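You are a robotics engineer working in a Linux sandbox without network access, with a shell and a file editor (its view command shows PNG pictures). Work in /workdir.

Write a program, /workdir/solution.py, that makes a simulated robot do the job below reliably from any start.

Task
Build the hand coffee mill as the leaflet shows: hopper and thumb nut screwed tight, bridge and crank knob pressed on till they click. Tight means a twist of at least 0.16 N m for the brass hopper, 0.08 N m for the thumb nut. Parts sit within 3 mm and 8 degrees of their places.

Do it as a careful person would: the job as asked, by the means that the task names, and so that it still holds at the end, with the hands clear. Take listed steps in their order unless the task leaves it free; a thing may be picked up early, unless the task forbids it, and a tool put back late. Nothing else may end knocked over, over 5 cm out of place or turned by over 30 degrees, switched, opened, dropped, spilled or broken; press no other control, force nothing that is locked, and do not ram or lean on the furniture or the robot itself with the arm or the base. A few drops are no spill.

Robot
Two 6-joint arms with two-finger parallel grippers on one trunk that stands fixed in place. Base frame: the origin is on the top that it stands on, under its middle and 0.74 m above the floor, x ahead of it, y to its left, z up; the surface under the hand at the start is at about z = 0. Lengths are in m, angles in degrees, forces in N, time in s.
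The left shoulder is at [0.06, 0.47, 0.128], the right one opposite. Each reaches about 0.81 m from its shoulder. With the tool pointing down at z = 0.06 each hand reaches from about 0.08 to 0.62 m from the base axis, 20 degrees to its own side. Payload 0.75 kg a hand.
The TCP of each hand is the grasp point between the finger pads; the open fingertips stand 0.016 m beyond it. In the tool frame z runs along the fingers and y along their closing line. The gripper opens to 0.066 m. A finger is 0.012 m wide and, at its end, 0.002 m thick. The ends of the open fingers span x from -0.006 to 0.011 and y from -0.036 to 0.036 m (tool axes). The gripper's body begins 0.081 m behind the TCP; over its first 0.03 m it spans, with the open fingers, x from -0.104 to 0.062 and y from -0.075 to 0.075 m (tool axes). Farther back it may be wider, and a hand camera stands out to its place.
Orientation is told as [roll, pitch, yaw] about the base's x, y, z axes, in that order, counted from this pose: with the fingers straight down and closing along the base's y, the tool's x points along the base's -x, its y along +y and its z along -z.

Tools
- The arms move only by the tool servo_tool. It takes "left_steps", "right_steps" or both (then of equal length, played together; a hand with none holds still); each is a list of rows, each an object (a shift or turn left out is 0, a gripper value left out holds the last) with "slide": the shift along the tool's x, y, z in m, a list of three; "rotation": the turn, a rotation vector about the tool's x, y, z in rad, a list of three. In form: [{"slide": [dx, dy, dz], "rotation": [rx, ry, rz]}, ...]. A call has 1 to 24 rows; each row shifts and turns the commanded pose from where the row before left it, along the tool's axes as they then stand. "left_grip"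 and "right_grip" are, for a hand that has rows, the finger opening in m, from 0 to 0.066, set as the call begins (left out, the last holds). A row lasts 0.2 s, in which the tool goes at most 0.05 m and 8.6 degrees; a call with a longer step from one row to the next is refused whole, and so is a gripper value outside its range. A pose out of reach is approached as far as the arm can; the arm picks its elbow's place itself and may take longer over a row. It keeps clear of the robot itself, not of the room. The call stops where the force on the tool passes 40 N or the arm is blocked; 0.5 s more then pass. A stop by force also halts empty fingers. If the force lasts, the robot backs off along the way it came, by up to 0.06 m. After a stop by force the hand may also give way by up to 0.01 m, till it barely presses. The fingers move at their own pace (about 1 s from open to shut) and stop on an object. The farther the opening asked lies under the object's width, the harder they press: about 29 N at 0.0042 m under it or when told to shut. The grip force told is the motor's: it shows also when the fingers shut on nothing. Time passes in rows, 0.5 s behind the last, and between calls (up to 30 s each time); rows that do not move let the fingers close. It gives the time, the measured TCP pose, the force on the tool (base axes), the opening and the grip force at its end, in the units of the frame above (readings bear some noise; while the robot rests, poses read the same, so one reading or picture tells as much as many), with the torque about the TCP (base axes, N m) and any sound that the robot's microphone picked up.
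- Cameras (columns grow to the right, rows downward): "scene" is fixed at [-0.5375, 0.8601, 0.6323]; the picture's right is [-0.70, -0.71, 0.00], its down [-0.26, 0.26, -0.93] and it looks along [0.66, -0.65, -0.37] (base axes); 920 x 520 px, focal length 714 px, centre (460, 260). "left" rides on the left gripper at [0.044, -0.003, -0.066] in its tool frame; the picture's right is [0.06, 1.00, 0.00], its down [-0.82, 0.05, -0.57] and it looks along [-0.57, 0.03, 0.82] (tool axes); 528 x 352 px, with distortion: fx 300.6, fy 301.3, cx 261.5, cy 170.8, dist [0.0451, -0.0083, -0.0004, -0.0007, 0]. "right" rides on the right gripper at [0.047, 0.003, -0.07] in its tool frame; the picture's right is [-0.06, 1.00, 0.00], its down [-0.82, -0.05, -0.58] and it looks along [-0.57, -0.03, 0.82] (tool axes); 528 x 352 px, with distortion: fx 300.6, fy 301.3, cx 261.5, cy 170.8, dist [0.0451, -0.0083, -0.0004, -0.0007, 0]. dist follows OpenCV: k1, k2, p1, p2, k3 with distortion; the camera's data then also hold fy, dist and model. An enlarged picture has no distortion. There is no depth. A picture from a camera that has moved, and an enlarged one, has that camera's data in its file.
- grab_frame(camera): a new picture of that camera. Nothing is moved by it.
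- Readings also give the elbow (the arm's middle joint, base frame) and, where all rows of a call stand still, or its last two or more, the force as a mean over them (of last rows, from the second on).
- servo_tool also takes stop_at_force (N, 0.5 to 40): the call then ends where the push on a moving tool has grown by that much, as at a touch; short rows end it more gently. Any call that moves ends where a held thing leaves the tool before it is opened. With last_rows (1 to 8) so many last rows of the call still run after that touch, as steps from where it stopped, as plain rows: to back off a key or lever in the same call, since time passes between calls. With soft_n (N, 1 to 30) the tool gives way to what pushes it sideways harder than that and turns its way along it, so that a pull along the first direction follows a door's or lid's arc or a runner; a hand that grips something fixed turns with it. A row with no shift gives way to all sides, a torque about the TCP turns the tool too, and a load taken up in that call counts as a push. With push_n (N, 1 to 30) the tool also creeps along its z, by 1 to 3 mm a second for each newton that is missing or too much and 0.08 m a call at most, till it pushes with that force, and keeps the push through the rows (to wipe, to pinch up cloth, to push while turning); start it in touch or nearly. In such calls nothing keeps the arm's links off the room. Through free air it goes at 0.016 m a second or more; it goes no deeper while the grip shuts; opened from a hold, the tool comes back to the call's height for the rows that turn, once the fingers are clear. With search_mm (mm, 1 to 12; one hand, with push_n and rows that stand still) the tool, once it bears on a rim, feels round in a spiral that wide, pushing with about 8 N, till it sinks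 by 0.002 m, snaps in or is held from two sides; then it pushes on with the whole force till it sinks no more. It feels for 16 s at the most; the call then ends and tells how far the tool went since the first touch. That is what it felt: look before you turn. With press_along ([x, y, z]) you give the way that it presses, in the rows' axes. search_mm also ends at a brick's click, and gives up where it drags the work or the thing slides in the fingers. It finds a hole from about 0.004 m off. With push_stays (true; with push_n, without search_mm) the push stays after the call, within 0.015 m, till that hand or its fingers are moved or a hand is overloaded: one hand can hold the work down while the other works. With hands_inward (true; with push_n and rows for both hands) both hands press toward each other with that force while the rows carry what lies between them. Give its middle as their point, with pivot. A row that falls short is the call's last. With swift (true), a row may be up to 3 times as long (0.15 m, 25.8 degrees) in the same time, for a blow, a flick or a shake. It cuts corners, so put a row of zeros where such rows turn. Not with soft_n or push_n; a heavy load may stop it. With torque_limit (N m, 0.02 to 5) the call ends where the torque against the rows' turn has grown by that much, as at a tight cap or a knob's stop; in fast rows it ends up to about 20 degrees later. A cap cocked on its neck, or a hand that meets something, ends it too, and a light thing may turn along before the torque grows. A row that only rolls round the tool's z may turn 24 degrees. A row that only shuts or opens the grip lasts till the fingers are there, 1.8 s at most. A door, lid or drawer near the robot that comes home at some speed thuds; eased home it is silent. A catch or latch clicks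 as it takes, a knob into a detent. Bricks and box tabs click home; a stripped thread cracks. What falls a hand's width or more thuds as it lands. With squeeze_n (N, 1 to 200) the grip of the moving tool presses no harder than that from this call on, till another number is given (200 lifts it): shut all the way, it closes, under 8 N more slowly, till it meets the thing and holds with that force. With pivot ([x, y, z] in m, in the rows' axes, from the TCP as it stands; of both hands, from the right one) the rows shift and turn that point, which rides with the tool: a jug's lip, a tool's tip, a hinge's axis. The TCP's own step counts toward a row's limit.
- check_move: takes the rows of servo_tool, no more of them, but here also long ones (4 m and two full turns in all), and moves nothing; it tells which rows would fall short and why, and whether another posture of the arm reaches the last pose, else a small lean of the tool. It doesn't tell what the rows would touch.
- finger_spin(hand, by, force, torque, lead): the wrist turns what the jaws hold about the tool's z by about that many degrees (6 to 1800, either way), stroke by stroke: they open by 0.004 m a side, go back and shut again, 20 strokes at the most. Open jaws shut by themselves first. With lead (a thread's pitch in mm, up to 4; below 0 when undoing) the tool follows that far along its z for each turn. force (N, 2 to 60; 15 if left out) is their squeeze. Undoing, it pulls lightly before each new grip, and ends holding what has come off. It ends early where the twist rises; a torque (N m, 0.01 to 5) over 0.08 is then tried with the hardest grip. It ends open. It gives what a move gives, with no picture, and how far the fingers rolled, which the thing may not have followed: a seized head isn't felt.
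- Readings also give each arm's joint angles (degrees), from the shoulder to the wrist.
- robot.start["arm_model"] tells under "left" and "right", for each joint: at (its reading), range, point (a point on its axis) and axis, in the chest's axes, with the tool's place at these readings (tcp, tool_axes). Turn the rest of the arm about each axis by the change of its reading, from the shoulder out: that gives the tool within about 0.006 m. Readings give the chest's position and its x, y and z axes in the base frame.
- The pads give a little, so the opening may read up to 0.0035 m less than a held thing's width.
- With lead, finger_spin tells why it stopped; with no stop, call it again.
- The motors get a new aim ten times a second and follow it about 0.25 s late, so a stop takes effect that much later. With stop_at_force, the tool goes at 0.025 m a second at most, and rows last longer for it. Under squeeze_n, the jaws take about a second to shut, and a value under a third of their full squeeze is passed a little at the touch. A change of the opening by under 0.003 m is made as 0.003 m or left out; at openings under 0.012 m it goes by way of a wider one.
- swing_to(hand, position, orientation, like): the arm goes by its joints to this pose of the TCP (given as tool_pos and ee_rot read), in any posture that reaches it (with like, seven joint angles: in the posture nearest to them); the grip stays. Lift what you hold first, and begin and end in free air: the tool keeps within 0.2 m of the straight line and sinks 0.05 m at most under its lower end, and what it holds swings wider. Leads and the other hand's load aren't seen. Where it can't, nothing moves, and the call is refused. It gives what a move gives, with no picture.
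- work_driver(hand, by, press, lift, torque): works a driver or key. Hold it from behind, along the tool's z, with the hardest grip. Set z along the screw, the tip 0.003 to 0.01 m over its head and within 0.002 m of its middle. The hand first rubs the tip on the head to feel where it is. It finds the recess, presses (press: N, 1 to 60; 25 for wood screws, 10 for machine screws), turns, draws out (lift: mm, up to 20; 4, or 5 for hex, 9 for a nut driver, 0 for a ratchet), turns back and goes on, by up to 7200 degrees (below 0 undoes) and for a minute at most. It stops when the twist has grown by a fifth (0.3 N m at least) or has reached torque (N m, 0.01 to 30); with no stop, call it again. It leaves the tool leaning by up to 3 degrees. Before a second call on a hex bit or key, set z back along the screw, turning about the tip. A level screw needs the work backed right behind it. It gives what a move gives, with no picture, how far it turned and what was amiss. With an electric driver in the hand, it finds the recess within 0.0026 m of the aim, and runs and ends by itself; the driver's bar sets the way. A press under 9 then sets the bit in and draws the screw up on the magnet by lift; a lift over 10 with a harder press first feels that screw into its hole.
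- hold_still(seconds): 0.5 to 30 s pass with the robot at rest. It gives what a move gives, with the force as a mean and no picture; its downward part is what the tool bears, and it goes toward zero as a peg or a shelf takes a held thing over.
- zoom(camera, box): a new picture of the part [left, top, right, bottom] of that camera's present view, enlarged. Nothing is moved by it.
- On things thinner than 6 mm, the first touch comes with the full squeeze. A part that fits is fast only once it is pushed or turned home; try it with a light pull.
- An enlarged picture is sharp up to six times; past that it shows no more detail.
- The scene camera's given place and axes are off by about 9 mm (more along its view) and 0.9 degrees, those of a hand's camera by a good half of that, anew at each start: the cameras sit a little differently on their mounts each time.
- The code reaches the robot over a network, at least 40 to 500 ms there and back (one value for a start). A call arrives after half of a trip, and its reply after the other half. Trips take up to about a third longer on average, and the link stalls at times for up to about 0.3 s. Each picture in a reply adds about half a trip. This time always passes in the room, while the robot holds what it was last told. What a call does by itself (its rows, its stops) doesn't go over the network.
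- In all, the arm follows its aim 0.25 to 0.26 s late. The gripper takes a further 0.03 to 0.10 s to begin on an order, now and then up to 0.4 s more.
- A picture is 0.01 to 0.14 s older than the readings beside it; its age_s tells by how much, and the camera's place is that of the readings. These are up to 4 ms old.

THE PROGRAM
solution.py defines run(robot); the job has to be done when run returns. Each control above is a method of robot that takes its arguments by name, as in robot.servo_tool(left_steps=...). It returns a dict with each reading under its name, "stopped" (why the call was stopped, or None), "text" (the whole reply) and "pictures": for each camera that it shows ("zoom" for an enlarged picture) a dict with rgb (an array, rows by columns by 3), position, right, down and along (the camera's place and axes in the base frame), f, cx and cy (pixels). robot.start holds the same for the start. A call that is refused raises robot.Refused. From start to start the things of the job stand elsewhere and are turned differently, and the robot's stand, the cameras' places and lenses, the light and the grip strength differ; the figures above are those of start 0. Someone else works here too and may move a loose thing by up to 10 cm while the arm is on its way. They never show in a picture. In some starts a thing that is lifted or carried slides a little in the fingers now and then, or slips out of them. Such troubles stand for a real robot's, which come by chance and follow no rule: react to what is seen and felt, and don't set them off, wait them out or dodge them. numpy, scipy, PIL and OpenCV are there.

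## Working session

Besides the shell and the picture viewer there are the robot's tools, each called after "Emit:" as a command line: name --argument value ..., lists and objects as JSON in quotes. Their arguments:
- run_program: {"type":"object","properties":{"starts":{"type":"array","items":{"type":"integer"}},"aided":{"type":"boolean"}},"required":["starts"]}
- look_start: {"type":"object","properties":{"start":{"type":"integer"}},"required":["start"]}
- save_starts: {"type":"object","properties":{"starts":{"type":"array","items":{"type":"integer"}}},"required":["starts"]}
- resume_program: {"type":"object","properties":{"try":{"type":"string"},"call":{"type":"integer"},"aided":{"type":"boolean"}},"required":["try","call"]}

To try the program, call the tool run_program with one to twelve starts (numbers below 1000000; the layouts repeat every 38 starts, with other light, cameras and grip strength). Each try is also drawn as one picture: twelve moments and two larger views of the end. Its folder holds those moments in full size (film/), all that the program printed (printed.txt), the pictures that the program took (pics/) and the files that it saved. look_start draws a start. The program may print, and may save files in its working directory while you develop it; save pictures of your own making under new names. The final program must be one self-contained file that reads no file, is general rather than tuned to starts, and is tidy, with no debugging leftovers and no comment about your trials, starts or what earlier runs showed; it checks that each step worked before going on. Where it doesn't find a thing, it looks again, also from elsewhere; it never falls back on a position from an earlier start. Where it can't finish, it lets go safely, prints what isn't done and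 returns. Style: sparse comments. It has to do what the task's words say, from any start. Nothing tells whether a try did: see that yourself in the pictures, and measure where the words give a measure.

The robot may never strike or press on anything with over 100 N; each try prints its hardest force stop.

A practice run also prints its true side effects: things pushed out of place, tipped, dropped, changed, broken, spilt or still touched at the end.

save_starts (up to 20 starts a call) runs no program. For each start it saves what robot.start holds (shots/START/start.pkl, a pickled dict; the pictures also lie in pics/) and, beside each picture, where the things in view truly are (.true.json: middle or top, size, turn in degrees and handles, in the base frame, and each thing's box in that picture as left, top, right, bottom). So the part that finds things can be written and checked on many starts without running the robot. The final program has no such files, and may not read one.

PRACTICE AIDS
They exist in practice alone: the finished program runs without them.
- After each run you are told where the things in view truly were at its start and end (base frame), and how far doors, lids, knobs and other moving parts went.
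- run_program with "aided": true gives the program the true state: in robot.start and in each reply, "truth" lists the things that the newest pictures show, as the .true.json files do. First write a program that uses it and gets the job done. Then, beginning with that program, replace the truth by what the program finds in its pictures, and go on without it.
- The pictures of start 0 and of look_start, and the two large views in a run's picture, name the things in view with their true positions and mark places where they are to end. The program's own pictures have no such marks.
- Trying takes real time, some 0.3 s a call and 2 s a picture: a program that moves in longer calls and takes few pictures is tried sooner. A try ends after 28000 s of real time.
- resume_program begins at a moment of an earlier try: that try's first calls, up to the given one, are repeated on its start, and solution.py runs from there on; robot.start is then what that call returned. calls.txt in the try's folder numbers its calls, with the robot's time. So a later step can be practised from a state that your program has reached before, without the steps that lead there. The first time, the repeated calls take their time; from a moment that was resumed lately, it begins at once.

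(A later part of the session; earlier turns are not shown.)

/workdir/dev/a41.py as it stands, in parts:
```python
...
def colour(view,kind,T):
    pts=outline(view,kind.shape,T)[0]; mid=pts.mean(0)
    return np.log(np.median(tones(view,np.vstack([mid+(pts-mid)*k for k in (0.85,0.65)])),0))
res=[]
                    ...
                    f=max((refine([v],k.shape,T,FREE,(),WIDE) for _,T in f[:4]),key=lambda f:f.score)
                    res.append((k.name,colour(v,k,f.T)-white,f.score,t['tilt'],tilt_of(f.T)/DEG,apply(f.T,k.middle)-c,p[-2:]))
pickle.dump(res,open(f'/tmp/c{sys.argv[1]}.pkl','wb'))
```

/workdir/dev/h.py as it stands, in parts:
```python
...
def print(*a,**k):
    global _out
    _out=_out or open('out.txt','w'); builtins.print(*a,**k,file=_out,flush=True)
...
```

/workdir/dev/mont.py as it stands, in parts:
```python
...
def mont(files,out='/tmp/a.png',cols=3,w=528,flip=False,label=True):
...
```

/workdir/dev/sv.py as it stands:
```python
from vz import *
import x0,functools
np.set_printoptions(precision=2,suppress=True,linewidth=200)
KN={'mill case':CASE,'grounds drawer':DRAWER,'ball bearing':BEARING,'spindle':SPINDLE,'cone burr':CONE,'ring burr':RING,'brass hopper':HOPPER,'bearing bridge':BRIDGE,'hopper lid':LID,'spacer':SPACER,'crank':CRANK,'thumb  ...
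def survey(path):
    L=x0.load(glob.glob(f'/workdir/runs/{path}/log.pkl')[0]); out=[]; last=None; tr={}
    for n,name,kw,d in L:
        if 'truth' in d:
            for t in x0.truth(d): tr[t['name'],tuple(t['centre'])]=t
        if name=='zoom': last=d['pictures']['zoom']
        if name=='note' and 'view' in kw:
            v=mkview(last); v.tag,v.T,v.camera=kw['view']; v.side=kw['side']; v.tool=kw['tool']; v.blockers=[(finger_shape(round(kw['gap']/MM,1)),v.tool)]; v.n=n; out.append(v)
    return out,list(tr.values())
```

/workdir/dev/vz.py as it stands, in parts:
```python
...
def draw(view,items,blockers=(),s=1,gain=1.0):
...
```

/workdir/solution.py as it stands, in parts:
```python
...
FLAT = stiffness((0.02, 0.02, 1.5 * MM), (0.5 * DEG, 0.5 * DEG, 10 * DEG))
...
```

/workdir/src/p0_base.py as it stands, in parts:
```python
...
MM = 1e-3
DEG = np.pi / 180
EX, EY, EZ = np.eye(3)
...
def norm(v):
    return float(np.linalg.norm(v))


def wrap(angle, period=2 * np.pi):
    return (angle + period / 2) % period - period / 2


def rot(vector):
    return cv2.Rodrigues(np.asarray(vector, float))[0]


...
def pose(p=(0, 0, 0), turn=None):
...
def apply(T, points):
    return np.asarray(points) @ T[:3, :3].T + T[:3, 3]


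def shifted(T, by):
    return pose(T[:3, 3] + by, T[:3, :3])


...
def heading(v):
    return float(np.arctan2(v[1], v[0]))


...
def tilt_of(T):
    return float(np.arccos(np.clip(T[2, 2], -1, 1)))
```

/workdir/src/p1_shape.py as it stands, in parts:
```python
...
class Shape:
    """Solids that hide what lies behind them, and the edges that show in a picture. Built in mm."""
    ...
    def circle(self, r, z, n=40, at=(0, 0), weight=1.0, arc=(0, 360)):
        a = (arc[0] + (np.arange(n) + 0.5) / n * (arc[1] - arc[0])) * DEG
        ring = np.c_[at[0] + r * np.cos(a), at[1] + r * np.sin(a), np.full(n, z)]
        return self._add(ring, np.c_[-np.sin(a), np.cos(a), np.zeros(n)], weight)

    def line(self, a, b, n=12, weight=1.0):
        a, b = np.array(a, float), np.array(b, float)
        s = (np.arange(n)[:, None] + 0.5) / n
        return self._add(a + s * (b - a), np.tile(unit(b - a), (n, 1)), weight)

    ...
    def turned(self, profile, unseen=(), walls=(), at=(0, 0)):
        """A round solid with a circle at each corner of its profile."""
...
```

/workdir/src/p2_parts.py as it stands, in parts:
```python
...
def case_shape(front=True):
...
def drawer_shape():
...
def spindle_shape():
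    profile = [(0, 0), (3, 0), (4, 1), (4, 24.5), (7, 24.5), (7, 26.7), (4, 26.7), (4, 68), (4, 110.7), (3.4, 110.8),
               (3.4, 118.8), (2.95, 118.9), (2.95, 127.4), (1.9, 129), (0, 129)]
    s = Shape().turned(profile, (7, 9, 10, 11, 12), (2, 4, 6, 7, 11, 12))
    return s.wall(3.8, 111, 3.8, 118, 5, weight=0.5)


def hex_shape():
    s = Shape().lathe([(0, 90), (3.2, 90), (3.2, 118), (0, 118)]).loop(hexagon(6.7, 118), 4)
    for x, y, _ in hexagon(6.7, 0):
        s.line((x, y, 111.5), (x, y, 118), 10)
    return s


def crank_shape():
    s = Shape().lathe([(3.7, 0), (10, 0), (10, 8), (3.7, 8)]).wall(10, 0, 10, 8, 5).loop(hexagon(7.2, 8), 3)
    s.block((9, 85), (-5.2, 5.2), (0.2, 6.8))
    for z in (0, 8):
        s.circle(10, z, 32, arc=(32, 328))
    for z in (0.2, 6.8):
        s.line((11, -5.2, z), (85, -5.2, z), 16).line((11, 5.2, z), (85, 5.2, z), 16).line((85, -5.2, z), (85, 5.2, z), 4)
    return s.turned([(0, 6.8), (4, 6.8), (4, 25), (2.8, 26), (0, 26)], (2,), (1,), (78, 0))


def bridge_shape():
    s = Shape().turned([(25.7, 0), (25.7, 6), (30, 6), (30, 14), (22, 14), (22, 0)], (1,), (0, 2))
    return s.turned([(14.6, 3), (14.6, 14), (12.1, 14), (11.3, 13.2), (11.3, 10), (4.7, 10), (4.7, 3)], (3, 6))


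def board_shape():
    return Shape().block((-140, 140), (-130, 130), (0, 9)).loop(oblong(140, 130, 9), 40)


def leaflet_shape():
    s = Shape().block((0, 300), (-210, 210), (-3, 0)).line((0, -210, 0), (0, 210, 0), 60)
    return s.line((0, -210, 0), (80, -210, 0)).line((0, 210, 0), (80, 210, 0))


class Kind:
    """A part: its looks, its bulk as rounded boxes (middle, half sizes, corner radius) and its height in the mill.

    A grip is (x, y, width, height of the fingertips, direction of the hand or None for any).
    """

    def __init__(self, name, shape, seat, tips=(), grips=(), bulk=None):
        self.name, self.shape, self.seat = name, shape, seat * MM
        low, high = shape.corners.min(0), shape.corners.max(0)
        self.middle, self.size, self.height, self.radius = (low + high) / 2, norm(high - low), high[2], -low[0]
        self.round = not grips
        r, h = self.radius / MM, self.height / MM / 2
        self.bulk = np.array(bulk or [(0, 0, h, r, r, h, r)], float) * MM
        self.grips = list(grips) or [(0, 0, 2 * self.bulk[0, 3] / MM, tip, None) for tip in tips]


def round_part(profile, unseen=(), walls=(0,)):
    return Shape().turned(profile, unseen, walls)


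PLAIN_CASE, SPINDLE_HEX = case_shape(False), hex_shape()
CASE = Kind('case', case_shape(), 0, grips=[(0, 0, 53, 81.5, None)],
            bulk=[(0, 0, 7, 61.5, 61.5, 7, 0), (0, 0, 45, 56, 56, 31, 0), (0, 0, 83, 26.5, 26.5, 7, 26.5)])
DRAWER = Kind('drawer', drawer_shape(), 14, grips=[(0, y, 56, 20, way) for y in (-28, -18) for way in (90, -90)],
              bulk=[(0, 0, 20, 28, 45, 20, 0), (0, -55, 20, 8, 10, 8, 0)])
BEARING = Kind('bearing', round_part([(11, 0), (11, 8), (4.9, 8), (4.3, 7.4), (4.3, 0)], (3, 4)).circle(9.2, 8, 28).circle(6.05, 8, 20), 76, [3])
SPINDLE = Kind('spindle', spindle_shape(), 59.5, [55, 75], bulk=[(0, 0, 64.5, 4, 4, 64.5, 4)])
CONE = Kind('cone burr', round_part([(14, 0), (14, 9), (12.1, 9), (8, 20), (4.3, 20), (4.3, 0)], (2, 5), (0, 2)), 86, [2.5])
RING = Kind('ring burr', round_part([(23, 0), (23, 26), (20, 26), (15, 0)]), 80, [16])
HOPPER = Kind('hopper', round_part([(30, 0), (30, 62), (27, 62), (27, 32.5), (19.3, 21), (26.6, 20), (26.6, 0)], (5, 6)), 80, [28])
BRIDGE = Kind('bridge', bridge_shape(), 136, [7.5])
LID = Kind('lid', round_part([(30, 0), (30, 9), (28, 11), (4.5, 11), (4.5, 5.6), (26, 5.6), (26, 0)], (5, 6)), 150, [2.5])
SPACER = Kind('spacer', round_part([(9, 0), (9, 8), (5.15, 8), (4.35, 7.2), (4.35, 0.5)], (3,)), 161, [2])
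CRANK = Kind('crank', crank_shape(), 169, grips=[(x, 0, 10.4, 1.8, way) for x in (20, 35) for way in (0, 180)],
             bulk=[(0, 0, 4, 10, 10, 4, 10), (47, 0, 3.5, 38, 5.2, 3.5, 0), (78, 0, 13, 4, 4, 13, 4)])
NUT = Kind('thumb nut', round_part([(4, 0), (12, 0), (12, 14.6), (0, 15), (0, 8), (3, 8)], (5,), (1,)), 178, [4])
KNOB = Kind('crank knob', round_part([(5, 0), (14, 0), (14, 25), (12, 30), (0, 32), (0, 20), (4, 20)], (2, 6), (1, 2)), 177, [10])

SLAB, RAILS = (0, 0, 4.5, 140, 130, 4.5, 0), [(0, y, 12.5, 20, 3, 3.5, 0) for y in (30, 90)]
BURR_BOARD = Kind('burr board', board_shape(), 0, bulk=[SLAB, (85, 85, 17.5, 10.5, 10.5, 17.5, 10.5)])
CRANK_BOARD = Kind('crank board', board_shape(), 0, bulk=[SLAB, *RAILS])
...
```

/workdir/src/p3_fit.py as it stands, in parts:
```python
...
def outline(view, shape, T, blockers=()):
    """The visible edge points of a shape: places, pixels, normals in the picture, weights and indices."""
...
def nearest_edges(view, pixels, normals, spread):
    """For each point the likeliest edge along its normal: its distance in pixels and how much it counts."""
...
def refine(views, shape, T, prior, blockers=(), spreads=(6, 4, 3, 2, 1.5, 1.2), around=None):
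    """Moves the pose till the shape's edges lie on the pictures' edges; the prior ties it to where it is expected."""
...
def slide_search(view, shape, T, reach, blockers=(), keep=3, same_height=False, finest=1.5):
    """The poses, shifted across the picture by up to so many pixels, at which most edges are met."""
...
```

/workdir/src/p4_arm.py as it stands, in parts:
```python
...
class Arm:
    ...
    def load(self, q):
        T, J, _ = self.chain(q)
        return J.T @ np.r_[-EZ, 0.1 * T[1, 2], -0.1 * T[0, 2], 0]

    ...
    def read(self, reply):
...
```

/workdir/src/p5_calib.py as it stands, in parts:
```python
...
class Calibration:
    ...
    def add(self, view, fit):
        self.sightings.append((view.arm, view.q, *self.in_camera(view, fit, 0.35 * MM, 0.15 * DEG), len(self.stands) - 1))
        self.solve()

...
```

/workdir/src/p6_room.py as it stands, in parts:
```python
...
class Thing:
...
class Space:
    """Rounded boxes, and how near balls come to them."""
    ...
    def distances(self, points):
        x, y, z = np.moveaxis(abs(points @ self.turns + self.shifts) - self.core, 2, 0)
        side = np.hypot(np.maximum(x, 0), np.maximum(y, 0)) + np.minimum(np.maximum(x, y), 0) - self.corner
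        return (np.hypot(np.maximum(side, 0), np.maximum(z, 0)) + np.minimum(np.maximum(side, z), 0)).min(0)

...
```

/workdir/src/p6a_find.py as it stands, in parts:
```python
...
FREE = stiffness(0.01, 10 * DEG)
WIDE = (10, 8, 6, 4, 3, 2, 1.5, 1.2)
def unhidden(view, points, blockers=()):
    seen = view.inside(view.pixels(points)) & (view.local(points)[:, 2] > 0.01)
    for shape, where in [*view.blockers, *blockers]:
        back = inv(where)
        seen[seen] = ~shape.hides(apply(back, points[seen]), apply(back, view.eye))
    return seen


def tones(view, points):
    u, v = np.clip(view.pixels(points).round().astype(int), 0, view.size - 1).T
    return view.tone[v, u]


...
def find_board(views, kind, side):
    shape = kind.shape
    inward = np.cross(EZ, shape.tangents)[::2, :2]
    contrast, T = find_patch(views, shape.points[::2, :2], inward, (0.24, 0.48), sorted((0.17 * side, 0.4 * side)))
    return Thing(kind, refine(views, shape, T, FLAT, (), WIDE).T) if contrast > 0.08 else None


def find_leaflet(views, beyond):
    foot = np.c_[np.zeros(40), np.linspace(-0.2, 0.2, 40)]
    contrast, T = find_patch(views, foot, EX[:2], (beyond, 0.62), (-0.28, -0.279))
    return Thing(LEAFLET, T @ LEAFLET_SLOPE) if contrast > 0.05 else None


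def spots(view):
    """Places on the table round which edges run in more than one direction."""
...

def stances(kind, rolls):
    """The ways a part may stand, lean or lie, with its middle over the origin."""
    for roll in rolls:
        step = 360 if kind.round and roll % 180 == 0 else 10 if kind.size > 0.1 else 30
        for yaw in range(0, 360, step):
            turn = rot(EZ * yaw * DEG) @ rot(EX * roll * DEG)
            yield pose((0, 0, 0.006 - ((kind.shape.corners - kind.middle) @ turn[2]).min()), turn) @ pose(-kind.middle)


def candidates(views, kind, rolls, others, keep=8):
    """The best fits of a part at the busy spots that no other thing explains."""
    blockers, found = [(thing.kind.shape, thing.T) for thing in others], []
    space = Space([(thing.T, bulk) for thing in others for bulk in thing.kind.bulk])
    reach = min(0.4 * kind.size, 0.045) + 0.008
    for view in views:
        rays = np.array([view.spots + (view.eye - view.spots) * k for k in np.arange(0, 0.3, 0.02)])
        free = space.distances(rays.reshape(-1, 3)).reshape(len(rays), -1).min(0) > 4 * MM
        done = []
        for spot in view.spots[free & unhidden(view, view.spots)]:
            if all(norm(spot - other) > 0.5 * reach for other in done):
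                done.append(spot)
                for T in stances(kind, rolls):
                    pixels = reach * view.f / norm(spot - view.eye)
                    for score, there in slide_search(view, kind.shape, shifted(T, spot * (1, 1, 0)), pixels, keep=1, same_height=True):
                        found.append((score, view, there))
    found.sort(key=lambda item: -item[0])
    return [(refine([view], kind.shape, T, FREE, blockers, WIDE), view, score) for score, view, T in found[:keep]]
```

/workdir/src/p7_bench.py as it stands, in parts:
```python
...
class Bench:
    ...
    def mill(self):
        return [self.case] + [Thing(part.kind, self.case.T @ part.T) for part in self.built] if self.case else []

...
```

```bash
cd /workdir; python3 - <<'E'
p='src/p2_parts.py'; s=open(p).read()
a=s.index('class Kind:'); 
s=s[:a]+'''class Kind:
    """A part: its outline, its bulk as rounded boxes (middle, half sizes, corner radius) and its height in the mill.

    A grip is (x, y, width, height of the fingertips, top of the gripped face, direction of the hand or None for any).
    The paint is a colour and how much it varies.
    """

    def __init__(self, name, shape, seat=0, paint=None, grips=(), bulk=None):
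        self.name, self.shape, self.seat, self.paint, self.grips = name, shape, seat * MM, paint, grips
        low, high = shape.corners.min(0), shape.corners.max(0)
        self.middle, self.size, self.height, self.radius = (low + high) / 2, norm(high - low), high[2], -low[0]
        self.round = not shape.hulls
        r, h = self.radius / MM, self.height / MM / 2
        self.bulk = np.array(bulk or [(0, 0, h, r, r, h, r)], float) * MM


def round_part(profile, unseen=(), walls=(0,)):
    return Shape().turned(profile, unseen, walls)


def across(width, top, *tips):
    return [(0, 0, width, tip, top, None) for tip in tips]


PLAIN_CASE = case_shape(False)
CASE = Kind('case', case_shape(), 0, None, across(53, 90, 81.5),
            [(0, 0, 7, 61.5, 61.5, 7, 0), (0, 0, 45, 56, 56, 31, 0), (0, 0, 83, 26.5, 26.5, 7, 26.5)])
DRAWER = Kind('drawer', drawer_shape(), 14, (101, 72, 46, 1.2), [(0, y, 56, 20, 40, way) for y in (-28, -18) for way in (90, -90)],
              [(0, 0, 20, 28, 45, 20, 0), (0, -55, 20, 8, 10, 8, 0)])
BEARING = Kind('bearing', round_part([(4.9, 0), (11, 0), (11, 8), (4.9, 8), (4.3, 7.4), (4.3, 0.6)], (4, 5), (1,))
               .circle(9.2, 8, 28).circle(6.05, 8, 20).circle(9.2, 0, 28).circle(6.05, 0, 20), 76, (139, 87, 74, 2.2), across(22, 8, 3))
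SPINDLE = Kind('spindle', spindle_shape(), 59.5, (110, 100, 90, 2), across(8, 110, 55, 75), [(0, 0, 64.5, 4, 4, 64.5, 4)])
CONE = Kind('cone burr', round_part([(14, 0), (14, 9), (12.1, 9), (8, 20), (4.3, 20), (4.3, 0)], (2,), (0, 2)), 86,
            (116, 108, 96, 1.6), across(28, 9, 2.5))
RING = Kind('ring burr', round_part([(23, 0), (23, 26), (20, 26), (15, 0)]), 80, (62, 68, 76, 2.2), across(46, 26, 16))
HOPPER = Kind('hopper', round_part([(30, 0), (30, 62), (27, 62), (27, 32.5), (19.3, 21), (26.6, 20), (26.6, 0)], (5,)), 80,
              (85, 58, 15, 2.2), across(60, 62, 28, 38))
BRIDGE = Kind('bridge', bridge_shape(), 136, (66, 62, 57, 1), across(60, 14, 7.5))
LID = Kind('lid', round_part([(30, 0), (30, 9), (28, 11), (4.5, 11), (4.5, 5.6), (26, 5.6), (26, 0)], (5,)), 150,
           (180, 133, 84, 1), across(60, 9, 2.5))
SPACER = Kind('spacer', round_part([(5.15, 0), (9, 0), (9, 8), (5.15, 8), (4.35, 7.2), (4.35, 0.8)], (4, 5), (1,)), 161,
              (196, 185, 165, 1.2), across(18, 8, 2))
CRANK = Kind('crank', crank_shape(), 169, (66, 62, 57, 1),
             [(x, 0, 10.4, 1.8, 6.8, way) for x in (20, 35) for way in (0, 180)] + [(78, 0, 8, 11, 25, way) for way in (90, -90)],
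             [(0, 0, 4, 10, 10, 4, 10), (47, 0, 3.5, 38, 5.2, 3.5, 0), (78, 0, 13, 4, 4, 13, 4)])
NUT = Kind('thumb nut', round_part([(4, 0), (11.75, 0), (11.75, 14.6), (0, 15), (0, 8), (3, 8)], (5,), (1,)), 178,
           (165, 123, 45, 1.8), across(24, 14.6, 4))
KNOB = Kind('crank knob', round_part([(5, 0), (13.9, 0), (13.9, 25), (11.9, 30), (0, 32), (0, 20), (4, 20)], (2, 6), (1, 2)), 177,
            (73, 49, 36, 1.2), across(28, 25, 10))

SLAB, RAILS = (0, 0, 4.5, 140, 130, 4.5, 0), [(0, y, 12.5, 20, 3, 3.5, 0) for y in (30, 90)]
BURR_BOARD = Kind('burr board', board_shape(), bulk=[SLAB, (85, 85, 17.5, 10.5, 10.5, 17.5, 10.5)])
CRANK_BOARD = Kind('crank board', board_shape(), bulk=[SLAB, *RAILS])
LEAFLET = Kind('leaflet', leaflet_shape(), bulk=[(150, 0, -50, 150, 210, 50, 0)])
LEAFLET_SLOPE = pose((0, 0, 3 * MM), -EY * 62 * DEG)
'''
a=s.index('def hex_shape'); b=s.index('def crank_shape'); hexs=s[a:b]; s=s[:a]+s[b:]
open('dev/hexshape.py','w').write(hexs)
open(p,'w').write(s)
p='src/p6a_find.py'; s=open(p).read()
a=s.index('def stances')
s=s[:a]+'''def stances(kind, rolls):
    """The ways a part may stand, lean or lie, with its middle over the origin."""
    for roll in rolls:
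        if kind.round and roll < 0:
            continue
        step = 360 if kind.round and roll % 180 == 0 else 30 if kind.size < 0.095 else 8
        for yaw in range(0, 360, step):
            turn = rot(EZ * yaw * DEG) @ rot(EX * roll * DEG)
            yield pose((0, 0, 0.006 - ((kind.shape.corners - kind.middle) @ turn[2]).min()), turn) @ pose(-kind.middle)


def likeness(view, kind, T):
    """How well the colour inside the outline suits the part, times the share of it that is in view."""
    points = apply(T, kind.shape.points[::3])
    middle = points.mean(0)
    off = np.log(np.median(tones(view, np.vstack([middle + (points - middle) * k for k in (0.85, 0.65)])), 0) / (np.array(kind.paint[:3]) + 25))
    far = (off[1] / 0.7) ** 2 + ((off[0] - off[1]) ** 2 + (off[1] - off[2]) ** 2) / (0.17 * kind.paint[3]) ** 2
    return unhidden(view, points).mean() / (1 + far ** 2)


def best_fit(kind, searches, rolls, blockers, keep=8):
    """The likeliest pose of a part round the given (view, place, reach): how likely, the fit and its view."""
    found = []
    for view, place, reach in searches:
        pixels = reach * view.f / norm(place - view.eye)
        found += [(score, view, there) for T in stances(kind, rolls)
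                  for score, there in slide_search(view, kind.shape, shifted(T, place), pixels, keep=1, same_height=True)]
    found = sorted(found, key=lambda item: -item[0])[:40 * keep]
    found.sort(key=lambda item: -item[0] * likeness(item[1], kind, item[2]))
    fits = [(refine([view], kind.shape, T, FREE, blockers, WIDE), view) for _, view, T in found[:keep]]
    return max(((fit.score * likeness(view, kind, fit.T), fit, view) for fit, view in fits), key=lambda item: item[0], default=(0, None, None))


def find_part(views, kind, rolls, others):
    """Searches the busy spots that no other thing explains."""
    space = Space([(thing.T, bulk) for thing in others for bulk in thing.kind.bulk])
    reach, searches = min(0.45 * kind.size, 0.045) + 0.008, []
    for view in views:
        places, done = spots(view), []
        for place in places[unhidden(view, places)]:
            sight = place + np.arange(0, 0.4, 0.015)[:, None] * (view.eye - place)
            if space.distances(sight).min() > 4 * MM and all(norm(place - other) > 0.5 * reach for other in done):
                done.append(place)
                searches.append((view, place * (1, 1, 0), reach))
    return best_fit(kind, searches, rolls, [(thing.kind.shape, thing.T) for thing in others])
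'''
open(p,'w').write(s)
E
cd dev; cat > a40.py <<'E'
from sv import *
import time
LEFT=[DRAWER,HOPPER,RING,CONE,BEARING,BEARING]; RIGHT=[LID,BRIDGE,CRANK,KNOB,NUT,SPACER]
NM={k:n for n,k in KN.items()}
for p in sorted(glob.glob('/workdir/runs/039_*'))[int(sys.argv[1])::2]:
    vs,tr=survey(os.path.basename(p)); t0=time.time(); out=p[-7:]
    case=Thing(CASE,[v for v in vs if v.tag=='sight'][-1].T)
    for side,kind,sg,kinds in (('left',BURR_BOARD,1,LEFT),('right',CRANK_BOARD,-1,RIGHT)):
        tiles=[v for v in vs if v.tag=='tile' and v.side==side]
        others=[case]; B=find_board(tiles,kind,sg)
        others.append(find_leaflet(tiles,B.T[0,3]+0.12) if sg<0 else Thing(SPINDLE,B.T@pose((0.085,0.085,0.01))))
        left=list(kinds)
        for rolls,least in (([0],0.62),([0,25,-25,50,90,-90],0.4)):
          for k in list(left):
            ts=[t for t in tr if t['name']==NM[k]]
            s,f,v=find_part(tiles,k,rolls,others)
            if s>least:
                left.remove(k); others.append(Thing(k,f.T)); t=min(ts,key=lambda t:norm(apply(f.T,k.middle)-t['centre'])); d=norm(apply(f.T,k.middle)-t['centre'])
                yaw=abs(wrap(heading(f.T[:3,0])-t['yaw']*DEG))/DEG if not k.round else 0
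                out+=f" |{k.name[-4:]} {s*100:.0f}"+(f" t{t['tilt']}/{tilt_of(f.T)/DEG:.0f}" if abs(t['tilt']-tilt_of(f.T)/DEG)>16 or len(rolls)>1 else '')+(f' OFF {d*1000:.0f}' if d>0.016 else '')+(f' YAW {yaw:.0f}' if yaw>8 else '')
            else: out+=f' ({k.name[-4:]} {s*100:.0f})'
        if left: out+=' MISSING '+str([k.name for k in left])
    print(out,round(time.time()-t0),flush=True)
E
python3 a40.py 0 > /tmp/o0 & python3 a40.py 1 >/tmp/o1; wait; cat /tmp/o0 /tmp/o1
```

```text
_start0 |awer 78 |pper 69 |burr 85 |burr 80 |ring 86 |ring 83 |lid 86 |idge 70 (rank 49) |knob 89 | nut 64 t90/10 |acer 82 |rank 70 t29/28 13
start17 |awer 75 |pper 75 |burr 78 (burr 48) |ring 80 (ring 44) |burr 54 t22/87 OFF 303 |ring 58 t32/90 OFF 130 |lid 86 |idge 80 |rank 72 |knob 87 | nut 97 |acer 81 9
start22 |awer 73 (pper 36) |burr 78 (burr 47) |ring 82 (ring 47) |pper 45 t0/22 |burr 55 t33/49 |ring 72 t0/97 OFF 127 |lid 80 |idge 77 |rank 81 |knob 94 | nut 92 |acer 78 13
start27 |awer 74 (pper 58) |burr 86 |burr 89 |ring 87 |ring 86 |pper 58 t0/2 |lid 73 |idge 79 |rank 70 |knob 82 | nut 95 (acer 48) |acer 89 t90/85 11
start33 (awer 41) (pper 52) |burr 79 |burr 83 |ring 87 (ring 27) |awer 75 t9/89 OFF 34 YAW 90 |pper 49 t0/26 |ring 71 t0/101 OFF 180 |lid 65 |idge 77 |rank 79 |knob 86 | nut 95 |acer 64 t37/5 19
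_start6 |awer 79 |pper 63 (burr 54) (burr 53) |ring 85 |ring 85 |burr 61 t0/7 |burr 60 t30/31 |lid 85 |idge 84 |rank 81 |knob 78 ( nut 48) |acer 84 | nut 87 t90/91 10
_start1 |awer 81 (pper 45) |burr 67 |burr 82 (ring 51) (ring 51) |pper 48 t0/19 |ring 62 t51/62 |ring 58 t40/51 |lid 95 |idge 76 |rank 75 |knob 89 | nut 91 |acer 81 11
start20 |awer 73 |pper 68 |burr 85 |burr 84 |ring 89 |ring 76 |lid 74 |idge 78 (rank 47) |knob 90 | nut 87 |acer 78 |rank 55 t90/99 OFF 16 YAW 177 14
start24 |awer 76 (pper 61) (burr 35) |burr 79 |ring 90 |ring 88 |pper 51 t0/20 OFF 19 |burr 66 t22/85 OFF 102 |lid 68 |idge 80 |rank 70 |knob 86 ( nut 45) |acer 78 | nut 62 t41/54 12
start32 |awer 76 (pper 27) |burr 79 |burr 83 |ring 70 (ring 55) |pper 43 t0/24 OFF 27 |ring 75 t0/96 OFF 277 |lid 93 |idge 76 |rank 79 (knob 51) | nut 90 |acer 81 |knob 90 t90/90 13
_start5 |awer 78 |pper 79 |burr 83 |burr 86 |ring 93 (ring 50) |ring 72 t43/90 OFF 318 |lid 74 |idge 84 |rank 69 (knob 40) | nut 93 |acer 77 |knob 52 t90/94 10
_start9 |awer 75 (pper 62) |burr 68 |burr 77 |ring 86 |ring 84 |pper 62 t0/1 |lid 89 |idge 88 |rank 76 (knob 45) | nut 86 |acer 76 |knob 85 t90/90 12
```

```bash
cd /workdir/dev; python3 - <<'E'
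s=open('a40.py').read()
s=s.replace("for p in sorted","ims=[]\nfor p in sorted").replace("            else: out+=","""                if d>0.016 or (k is HOPPER and s<0.6) or (k is DRAWER and len(rolls)>1):
                    im=draw(v,[(k.shape,f.T)],s=0.75); cv2.putText(im,p[-2:]+k.name,(3,13),0,0.5,(0,255,255),1); ims.append(im)
            else: out+=""")+"mont(ims,f'/tmp/b{sys.argv[1]}.png',cols=4,w=396)\n"
open('a40.py','w').write(s)
E
python3 a40.py 0 > /tmp/o0 & python3 a40.py 1 >/tmp/o1; wait; python3 -c "
import cv2,numpy as np
cv2.imwrite('/tmp/a.png',np.vstack([cv2.imread('/tmp/b0.png'),cv2.imread('/tmp/b1.png')]))"
```

```text
(no output)
```

View /tmp/a.png

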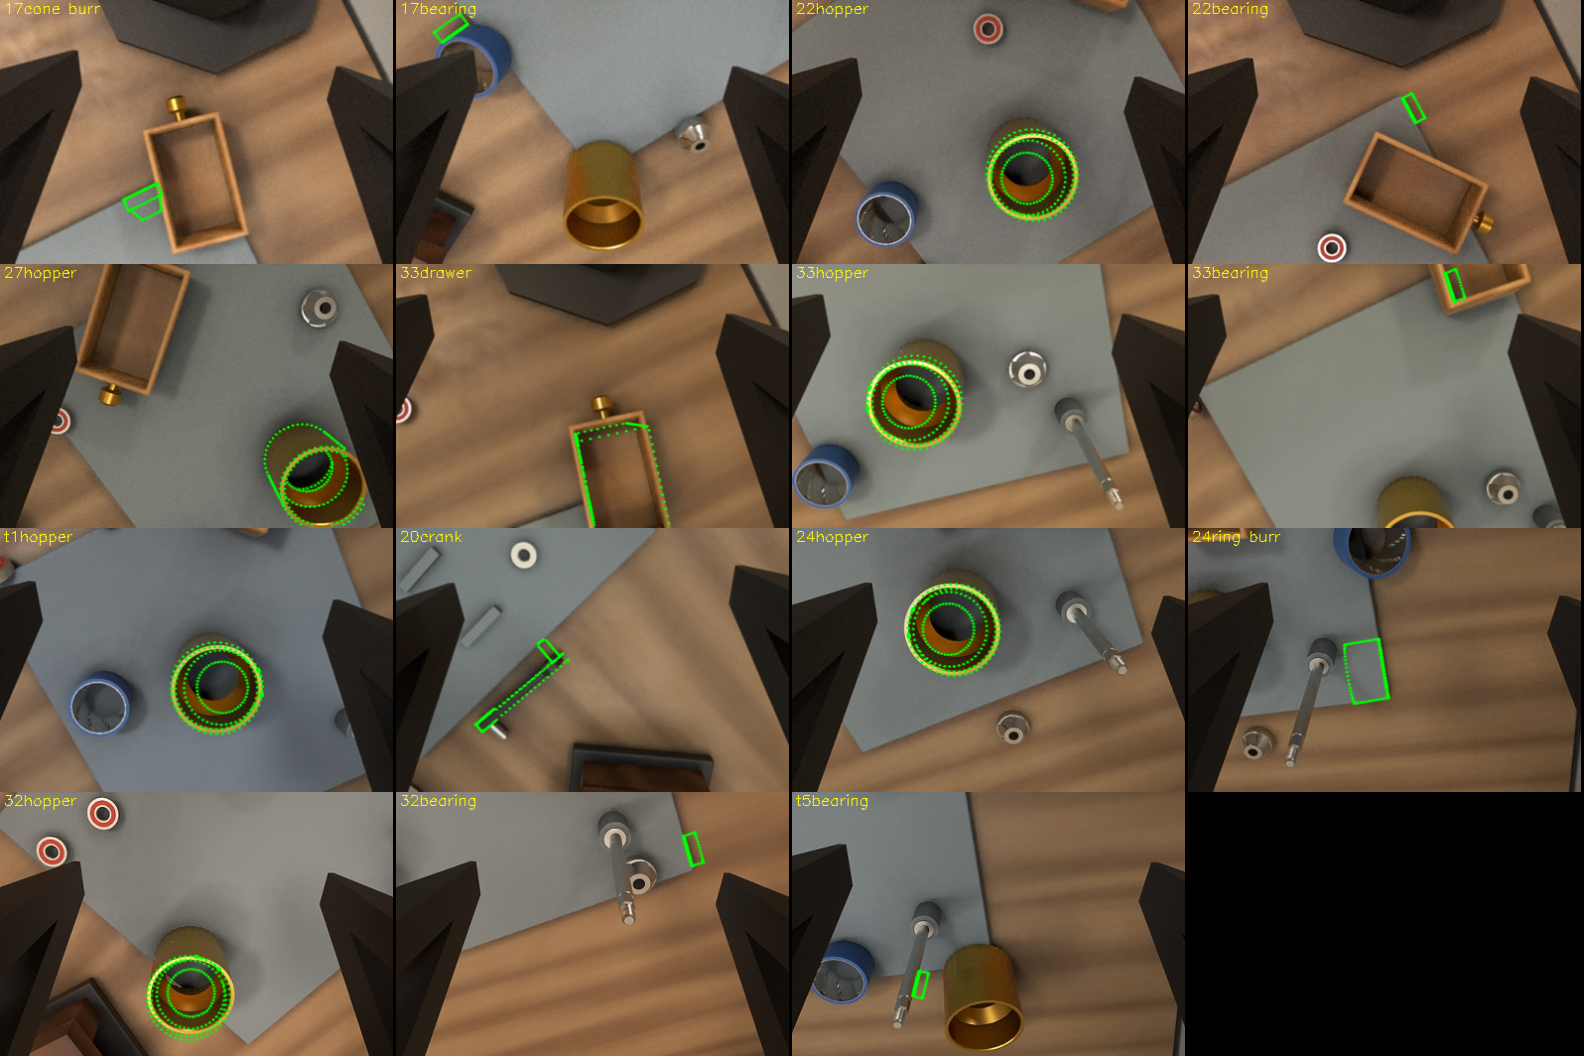

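```bash
cd /workdir/dev; cat > a42.py <<'E'
from sv import *
ims=[]
for s in (22,1,32,33):
    vs,tr=survey(f'039_start{s}'); t=[t for t in tr if t['name']=='brass hopper'][0]; k=HOPPER; c=np.array(t['centre'])
    for v in [v for v in vs if v.tag=='tile' and v.side=='left']:
        T=pose(c-k.middle)
        if unhidden(v,apply(T,k.shape.points)).mean()>0.9:
            sc,T1=slide_search(v,k.shape,T,30,keep=1,same_height=True)[0]
            f=refine([v],k.shape,T1,FREE,(),WIDE); g=refine([v],k.shape,T1,FLAT,(),WIDE[2:])
            print(s,round(sc,2),round(f.score,2),round(g.score,2),round(likeness(v,k,g.T),2),(T1[:3,3]-T[:3,3])/MM,[(p-c)[:2].round(2) for p in spots(v) if norm(p-c)<0.07])
            px=v.pixels(c).astype(int); im=draw(v,[(k.shape,g.T)],s=2); im=np.pad(im,((200,200),(200,200),(0,0)))[2*px[1]+20:2*px[1]+380,2*px[0]+20:2*px[0]+380]; ims.append(im)
cv2.imwrite('/tmp/a.png',np.hstack(ims[:4]))
E
python3 a42.py
```

```text
22 0.44 0.74 0.67 0.43 [-1.6  -0.91 -0.  ] [array([0.01, 0.02]), array([-0.  , -0.02])]
1 0.47 0.76 0.74 0.51 [-4.54 -0.86 -0.  ] [array([0.  , 0.02]), array([-0.  , -0.02]), array([ 0.01, -0.01])]
32 0.38 0.69 0.69 0.36 [ -6.03 -10.53   0.  ] [array([ 0.02, -0.01]), array([-0.01, -0.04])]
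33 0.38 0.75 0.64 0.31 [-3.95  0.63 -0.  ] [array([-0.01,  0.02]), array([0.04, 0.04]), array([ 0.  , -0.02]), array([0.06, 0.01])]
33 0.36 0.72 0.66 0.51 [-5.45  0.08 -0.  ] [array([-0.01, -0.02]), array([0.01, 0.  ])]
```

View /tmp/a.png

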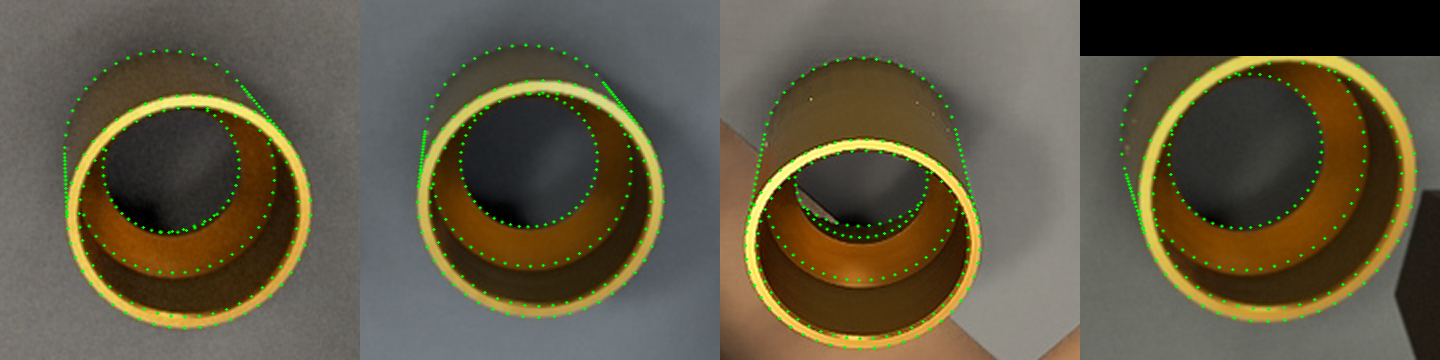

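```bash
cd /workdir; python3 - <<'E'
p='src/p6a_find.py'; s=open(p).read()
a=s.index("    off = np.log(np.median(tones"); b=s.index("def best_fit")
s=s[:a]+'''    off = np.log(tones(view, np.vstack([middle + (points - middle) * k for k in (0.9, 0.7)])) / (np.array(kind.paint[:3]) + 25))
    far = (off[:, 1] / 0.7) ** 2 + (np.diff(off) ** 2).sum(1) / (0.16 * kind.paint[3]) ** 2
    return unhidden(view, points).mean() / (1 + np.percentile(far, 30) ** 2)


def evidence(view, shape, T, blockers=()):
    """How well clear edges bear out the outline on all its sides."""
    _, pixels, normals, weights, _ = outline(view, shape, T, blockers)
    if len(pixels) < 12:
        return 0.0
    miss, clear = nearest_edges(view, pixels, normals, 1.5)
    hits = clear ** 3 * np.exp(-0.5 * (miss / 1.3) ** 2)
    x, y = (pixels - pixels.mean(0)).T
    sides = ((np.arctan2(y, x) + np.pi) / (np.pi / 4)).astype(int)
    shares = [np.average(hits[sides == side], weights=weights[sides == side]) for side in set(sides)]
    return float(np.exp(np.log(np.add(shares, 0.03)).mean()))


'''+s[b:]
s=s.replace("return max(((fit.score * likeness(view, kind, fit.T), fit, view) for fit, view in fits), key=lambda item: item[0], default=(0, None, None))",
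"""rated = [(evidence(view, kind.shape, fit.T, blockers) * likeness(view, kind, fit.T), fit, view) for fit, view in fits]
    return max(rated, key=lambda item: item[0], default=(0, None, None))""")
open(p,'w').write(s)
p='src/p2_parts.py'; s=open(p).read()
s=s.replace("(85, 58, 15, 2.2)","(100, 70, 22, 1.8)").replace("(139, 87, 74, 2.2)","(150, 95, 80, 2.2)").replace("(62, 68, 76, 2.2)","(60, 70, 88, 1.6)")
open(p,'w').write(s)
E
cd dev; sed -i 's/(\[0\],0.62)/([0],0.5)/; s/,0.4)):/,0.25)):/; s/k is HOPPER and s<0.6/k is HOPPER and s<0.4/' a40.py; python3 a40.py 0 > /tmp/o0 & python3 a40.py 1 >/tmp/o1; wait; cat /tmp/o0 /tmp/o1
```

```text
_start0 |awer 79 |pper 66 |burr 55 |burr 83 |ring 66 |ring 65 |lid 81 |idge 69 (rank 32) |knob 92 | nut 59 t90/16 |acer 87 |rank 62 t29/28 13
start17 |awer 74 |pper 72 (burr 42) |burr 58 OFF 378 (ring 47) (ring 47) |burr 43 t16/16 |ring 54 t32/33 |ring 34 t0/46 OFF 322 |lid 83 |idge 79 |rank 78 OFF 19 |knob 80 | nut 97 |acer 85 10
start22 |awer 78 (pper 27) (burr 46) (burr 41) |ring 81 (ring 37) |pper 29 t0/22 |burr 46 t0/0 |burr 50 t33/49 |ring 56 t46/54 |lid 78 |idge 76 |rank 84 |knob 93 | nut 97 |acer 83 15
start27 |awer 72 (pper 36) |burr 59 |burr 91 |ring 71 |ring 73 |pper 36 t0/2 |lid 70 |idge 77 |rank 73 YAW 176 |knob 75 | nut 98 (acer 39) |acer 90 t90/85 12
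start33 (awer 45) (pper 27) |burr 52 |burr 81 |ring 69 |ring 68 |awer 73 t9/89 OFF 41 YAW 90 |pper 34 t0/26 |lid 65 |idge 75 |rank 85 OFF 19 |knob 81 | nut 95 |acer 68 t37/5 18
_start6 |awer 80 (pper 27) (burr 36) |burr 52 OFF 365 |ring 78 (ring 28) |pper 33 t0/26 OFF 22 |burr 40 t0/7 |ring 30 t0/48 OFF 376 |lid 81 |idge 82 |rank 85 |knob 72 ( nut 49) |acer 88 | nut 90 t90/91 14
_start1 |awer 79 (pper 31) |burr 60 |burr 82 (ring 40) (ring 40) |pper 31 t0/2 |ring 56 t51/62 |ring 49 t40/54 |lid 92 |idge 77 |rank 75 |knob 85 | nut 94 |acer 86 12
start20 |awer 70 |pper 66 |burr 66 |burr 86 |ring 76 |ring 76 |lid 72 |idge 72 (rank 48) |knob 89 | nut 88 |acer 83 |rank 56 t90/99 OFF 16 YAW 177 15
start24 |awer 75 (pper 26) (burr 22) |burr 83 |ring 69 |ring 65 |pper 29 t0/20 (burr 22) MISSING ['ring burr'] |lid 64 |idge 75 |rank 72 |knob 84 ( nut 46) |acer 82 | nut 56 t41/25 14
start32 |awer 74 (pper 36) (burr 36) |burr 82 |ring 65 |ring 61 |pper 32 t0/25 OFF 24 |burr 36 t0/1 |lid 88 |idge 75 |rank 87 |knob 50 t90/3 | nut 95 |acer 85 13
_start5 |awer 71 |pper 76 |burr 65 |burr 85 |ring 78 (ring 32) |ring 36 t43/77 OFF 323 |lid 72 |idge 82 |rank 70 (knob 26) | nut 99 |acer 83 |knob 44 t90/93 10
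_start9 |awer 76 |pper 54 (burr 48) |burr 77 |ring 79 |ring 76 |burr 48 t0/1 |lid 86 |idge 85 |rank 84 (knob 46) | nut 91 |acer 84 |knob 83 t90/90 10
```

```bash
cd /workdir/dev; python3 - <<'E'
s=open('a41.py').read()
s=s.replace("res.append((k.name,colour(v,k,f.T)-white,f.score,","""pts=apply(f.T,k.shape.points[::3]); mid=pts.mean(0); smp=tones(v,np.vstack([mid+(pts-mid)*q for q in (0.9,0.7)]))
                    res.append((k.name,smp,(f.score,evidence(v,k.shape,f.T),likeness(v,k,f.T)),""")
open('a41.py','w').write(s)
E
python3 a41.py 0 & python3 a41.py 1; wait; python3 - <<'E'
import pickle,numpy as np,collections,cv2
np.set_printoptions(precision=2,suppress=True,linewidth=200)
r=pickle.load(open('/tmp/c0.pkl','rb'))+pickle.load(open('/tmp/c1.pkl','rb')); d=collections.defaultdict(list)
for x in r:
    if x[0]!='white': d[x[0]].append(x)
ims=[]
for k,l in d.items():
    s=np.array([x[2] for x in l]); print(f'{k:10}',len(l),'evid',np.percentile(s[:,1],[0,20,50]),'like',np.percentile(s[:,2],[0,20,50]))
    im=np.full((240,260,3),255,np.uint8); cv2.line(im,(80,0),(80,240),(200,200,200)); cv2.line(im,(0,190),(260,190),(200,200,200))
    for x in l:
        for c in x[1]:
            g=np.log(c); cv2.circle(im,(int(80+(g[0]-g[1])*170),int(190-(g[1]-g[2])*170)),1,(c[::-1]-25).tolist(),-1)
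    cv2.putText(im,k,(3,13),0,0.5,(0,0,0),1); ims.append(im)
cv2.imwrite('/tmp/a.png',np.vstack([np.hstack(ims[:6]),np.hstack(ims[6:12])]))
E
```

```text
drawer     17 evid [0.77 0.78 0.8 ] like [0.53 0.89 0.93]
bearing    57 evid [0.58 0.8  0.93] like [0.51 0.62 0.73]
spindle    11 evid [0.4  0.66 0.79] like [0.79 0.97 0.98]
cone burr  26 evid [0.44 0.54 0.81] like [0.79 0.96 0.98]
ring burr  20 evid [0.54 0.69 0.82] like [0.4  0.51 0.59]
hopper     19 evid [0.52 0.67 0.73] like [0.19 0.34 0.51]
lid        20 evid [0.64 0.7  0.78] like [0.76 0.97 0.99]
spacer     30 evid [0.64 0.77 0.82] like [0.6  0.98 0.99]
crank      17 evid [0.67 0.75 0.79] like [0.78 0.92 0.99]
bridge     19 evid [0.72 0.73 0.78] like [0.95 0.97 0.99]
thumb nut  25 evid [0.58 0.77 0.92] like [0.75 0.88 0.98]
crank knob 23 evid [0.54 0.78 0.87] like [0.91 0.96 0.97]
```

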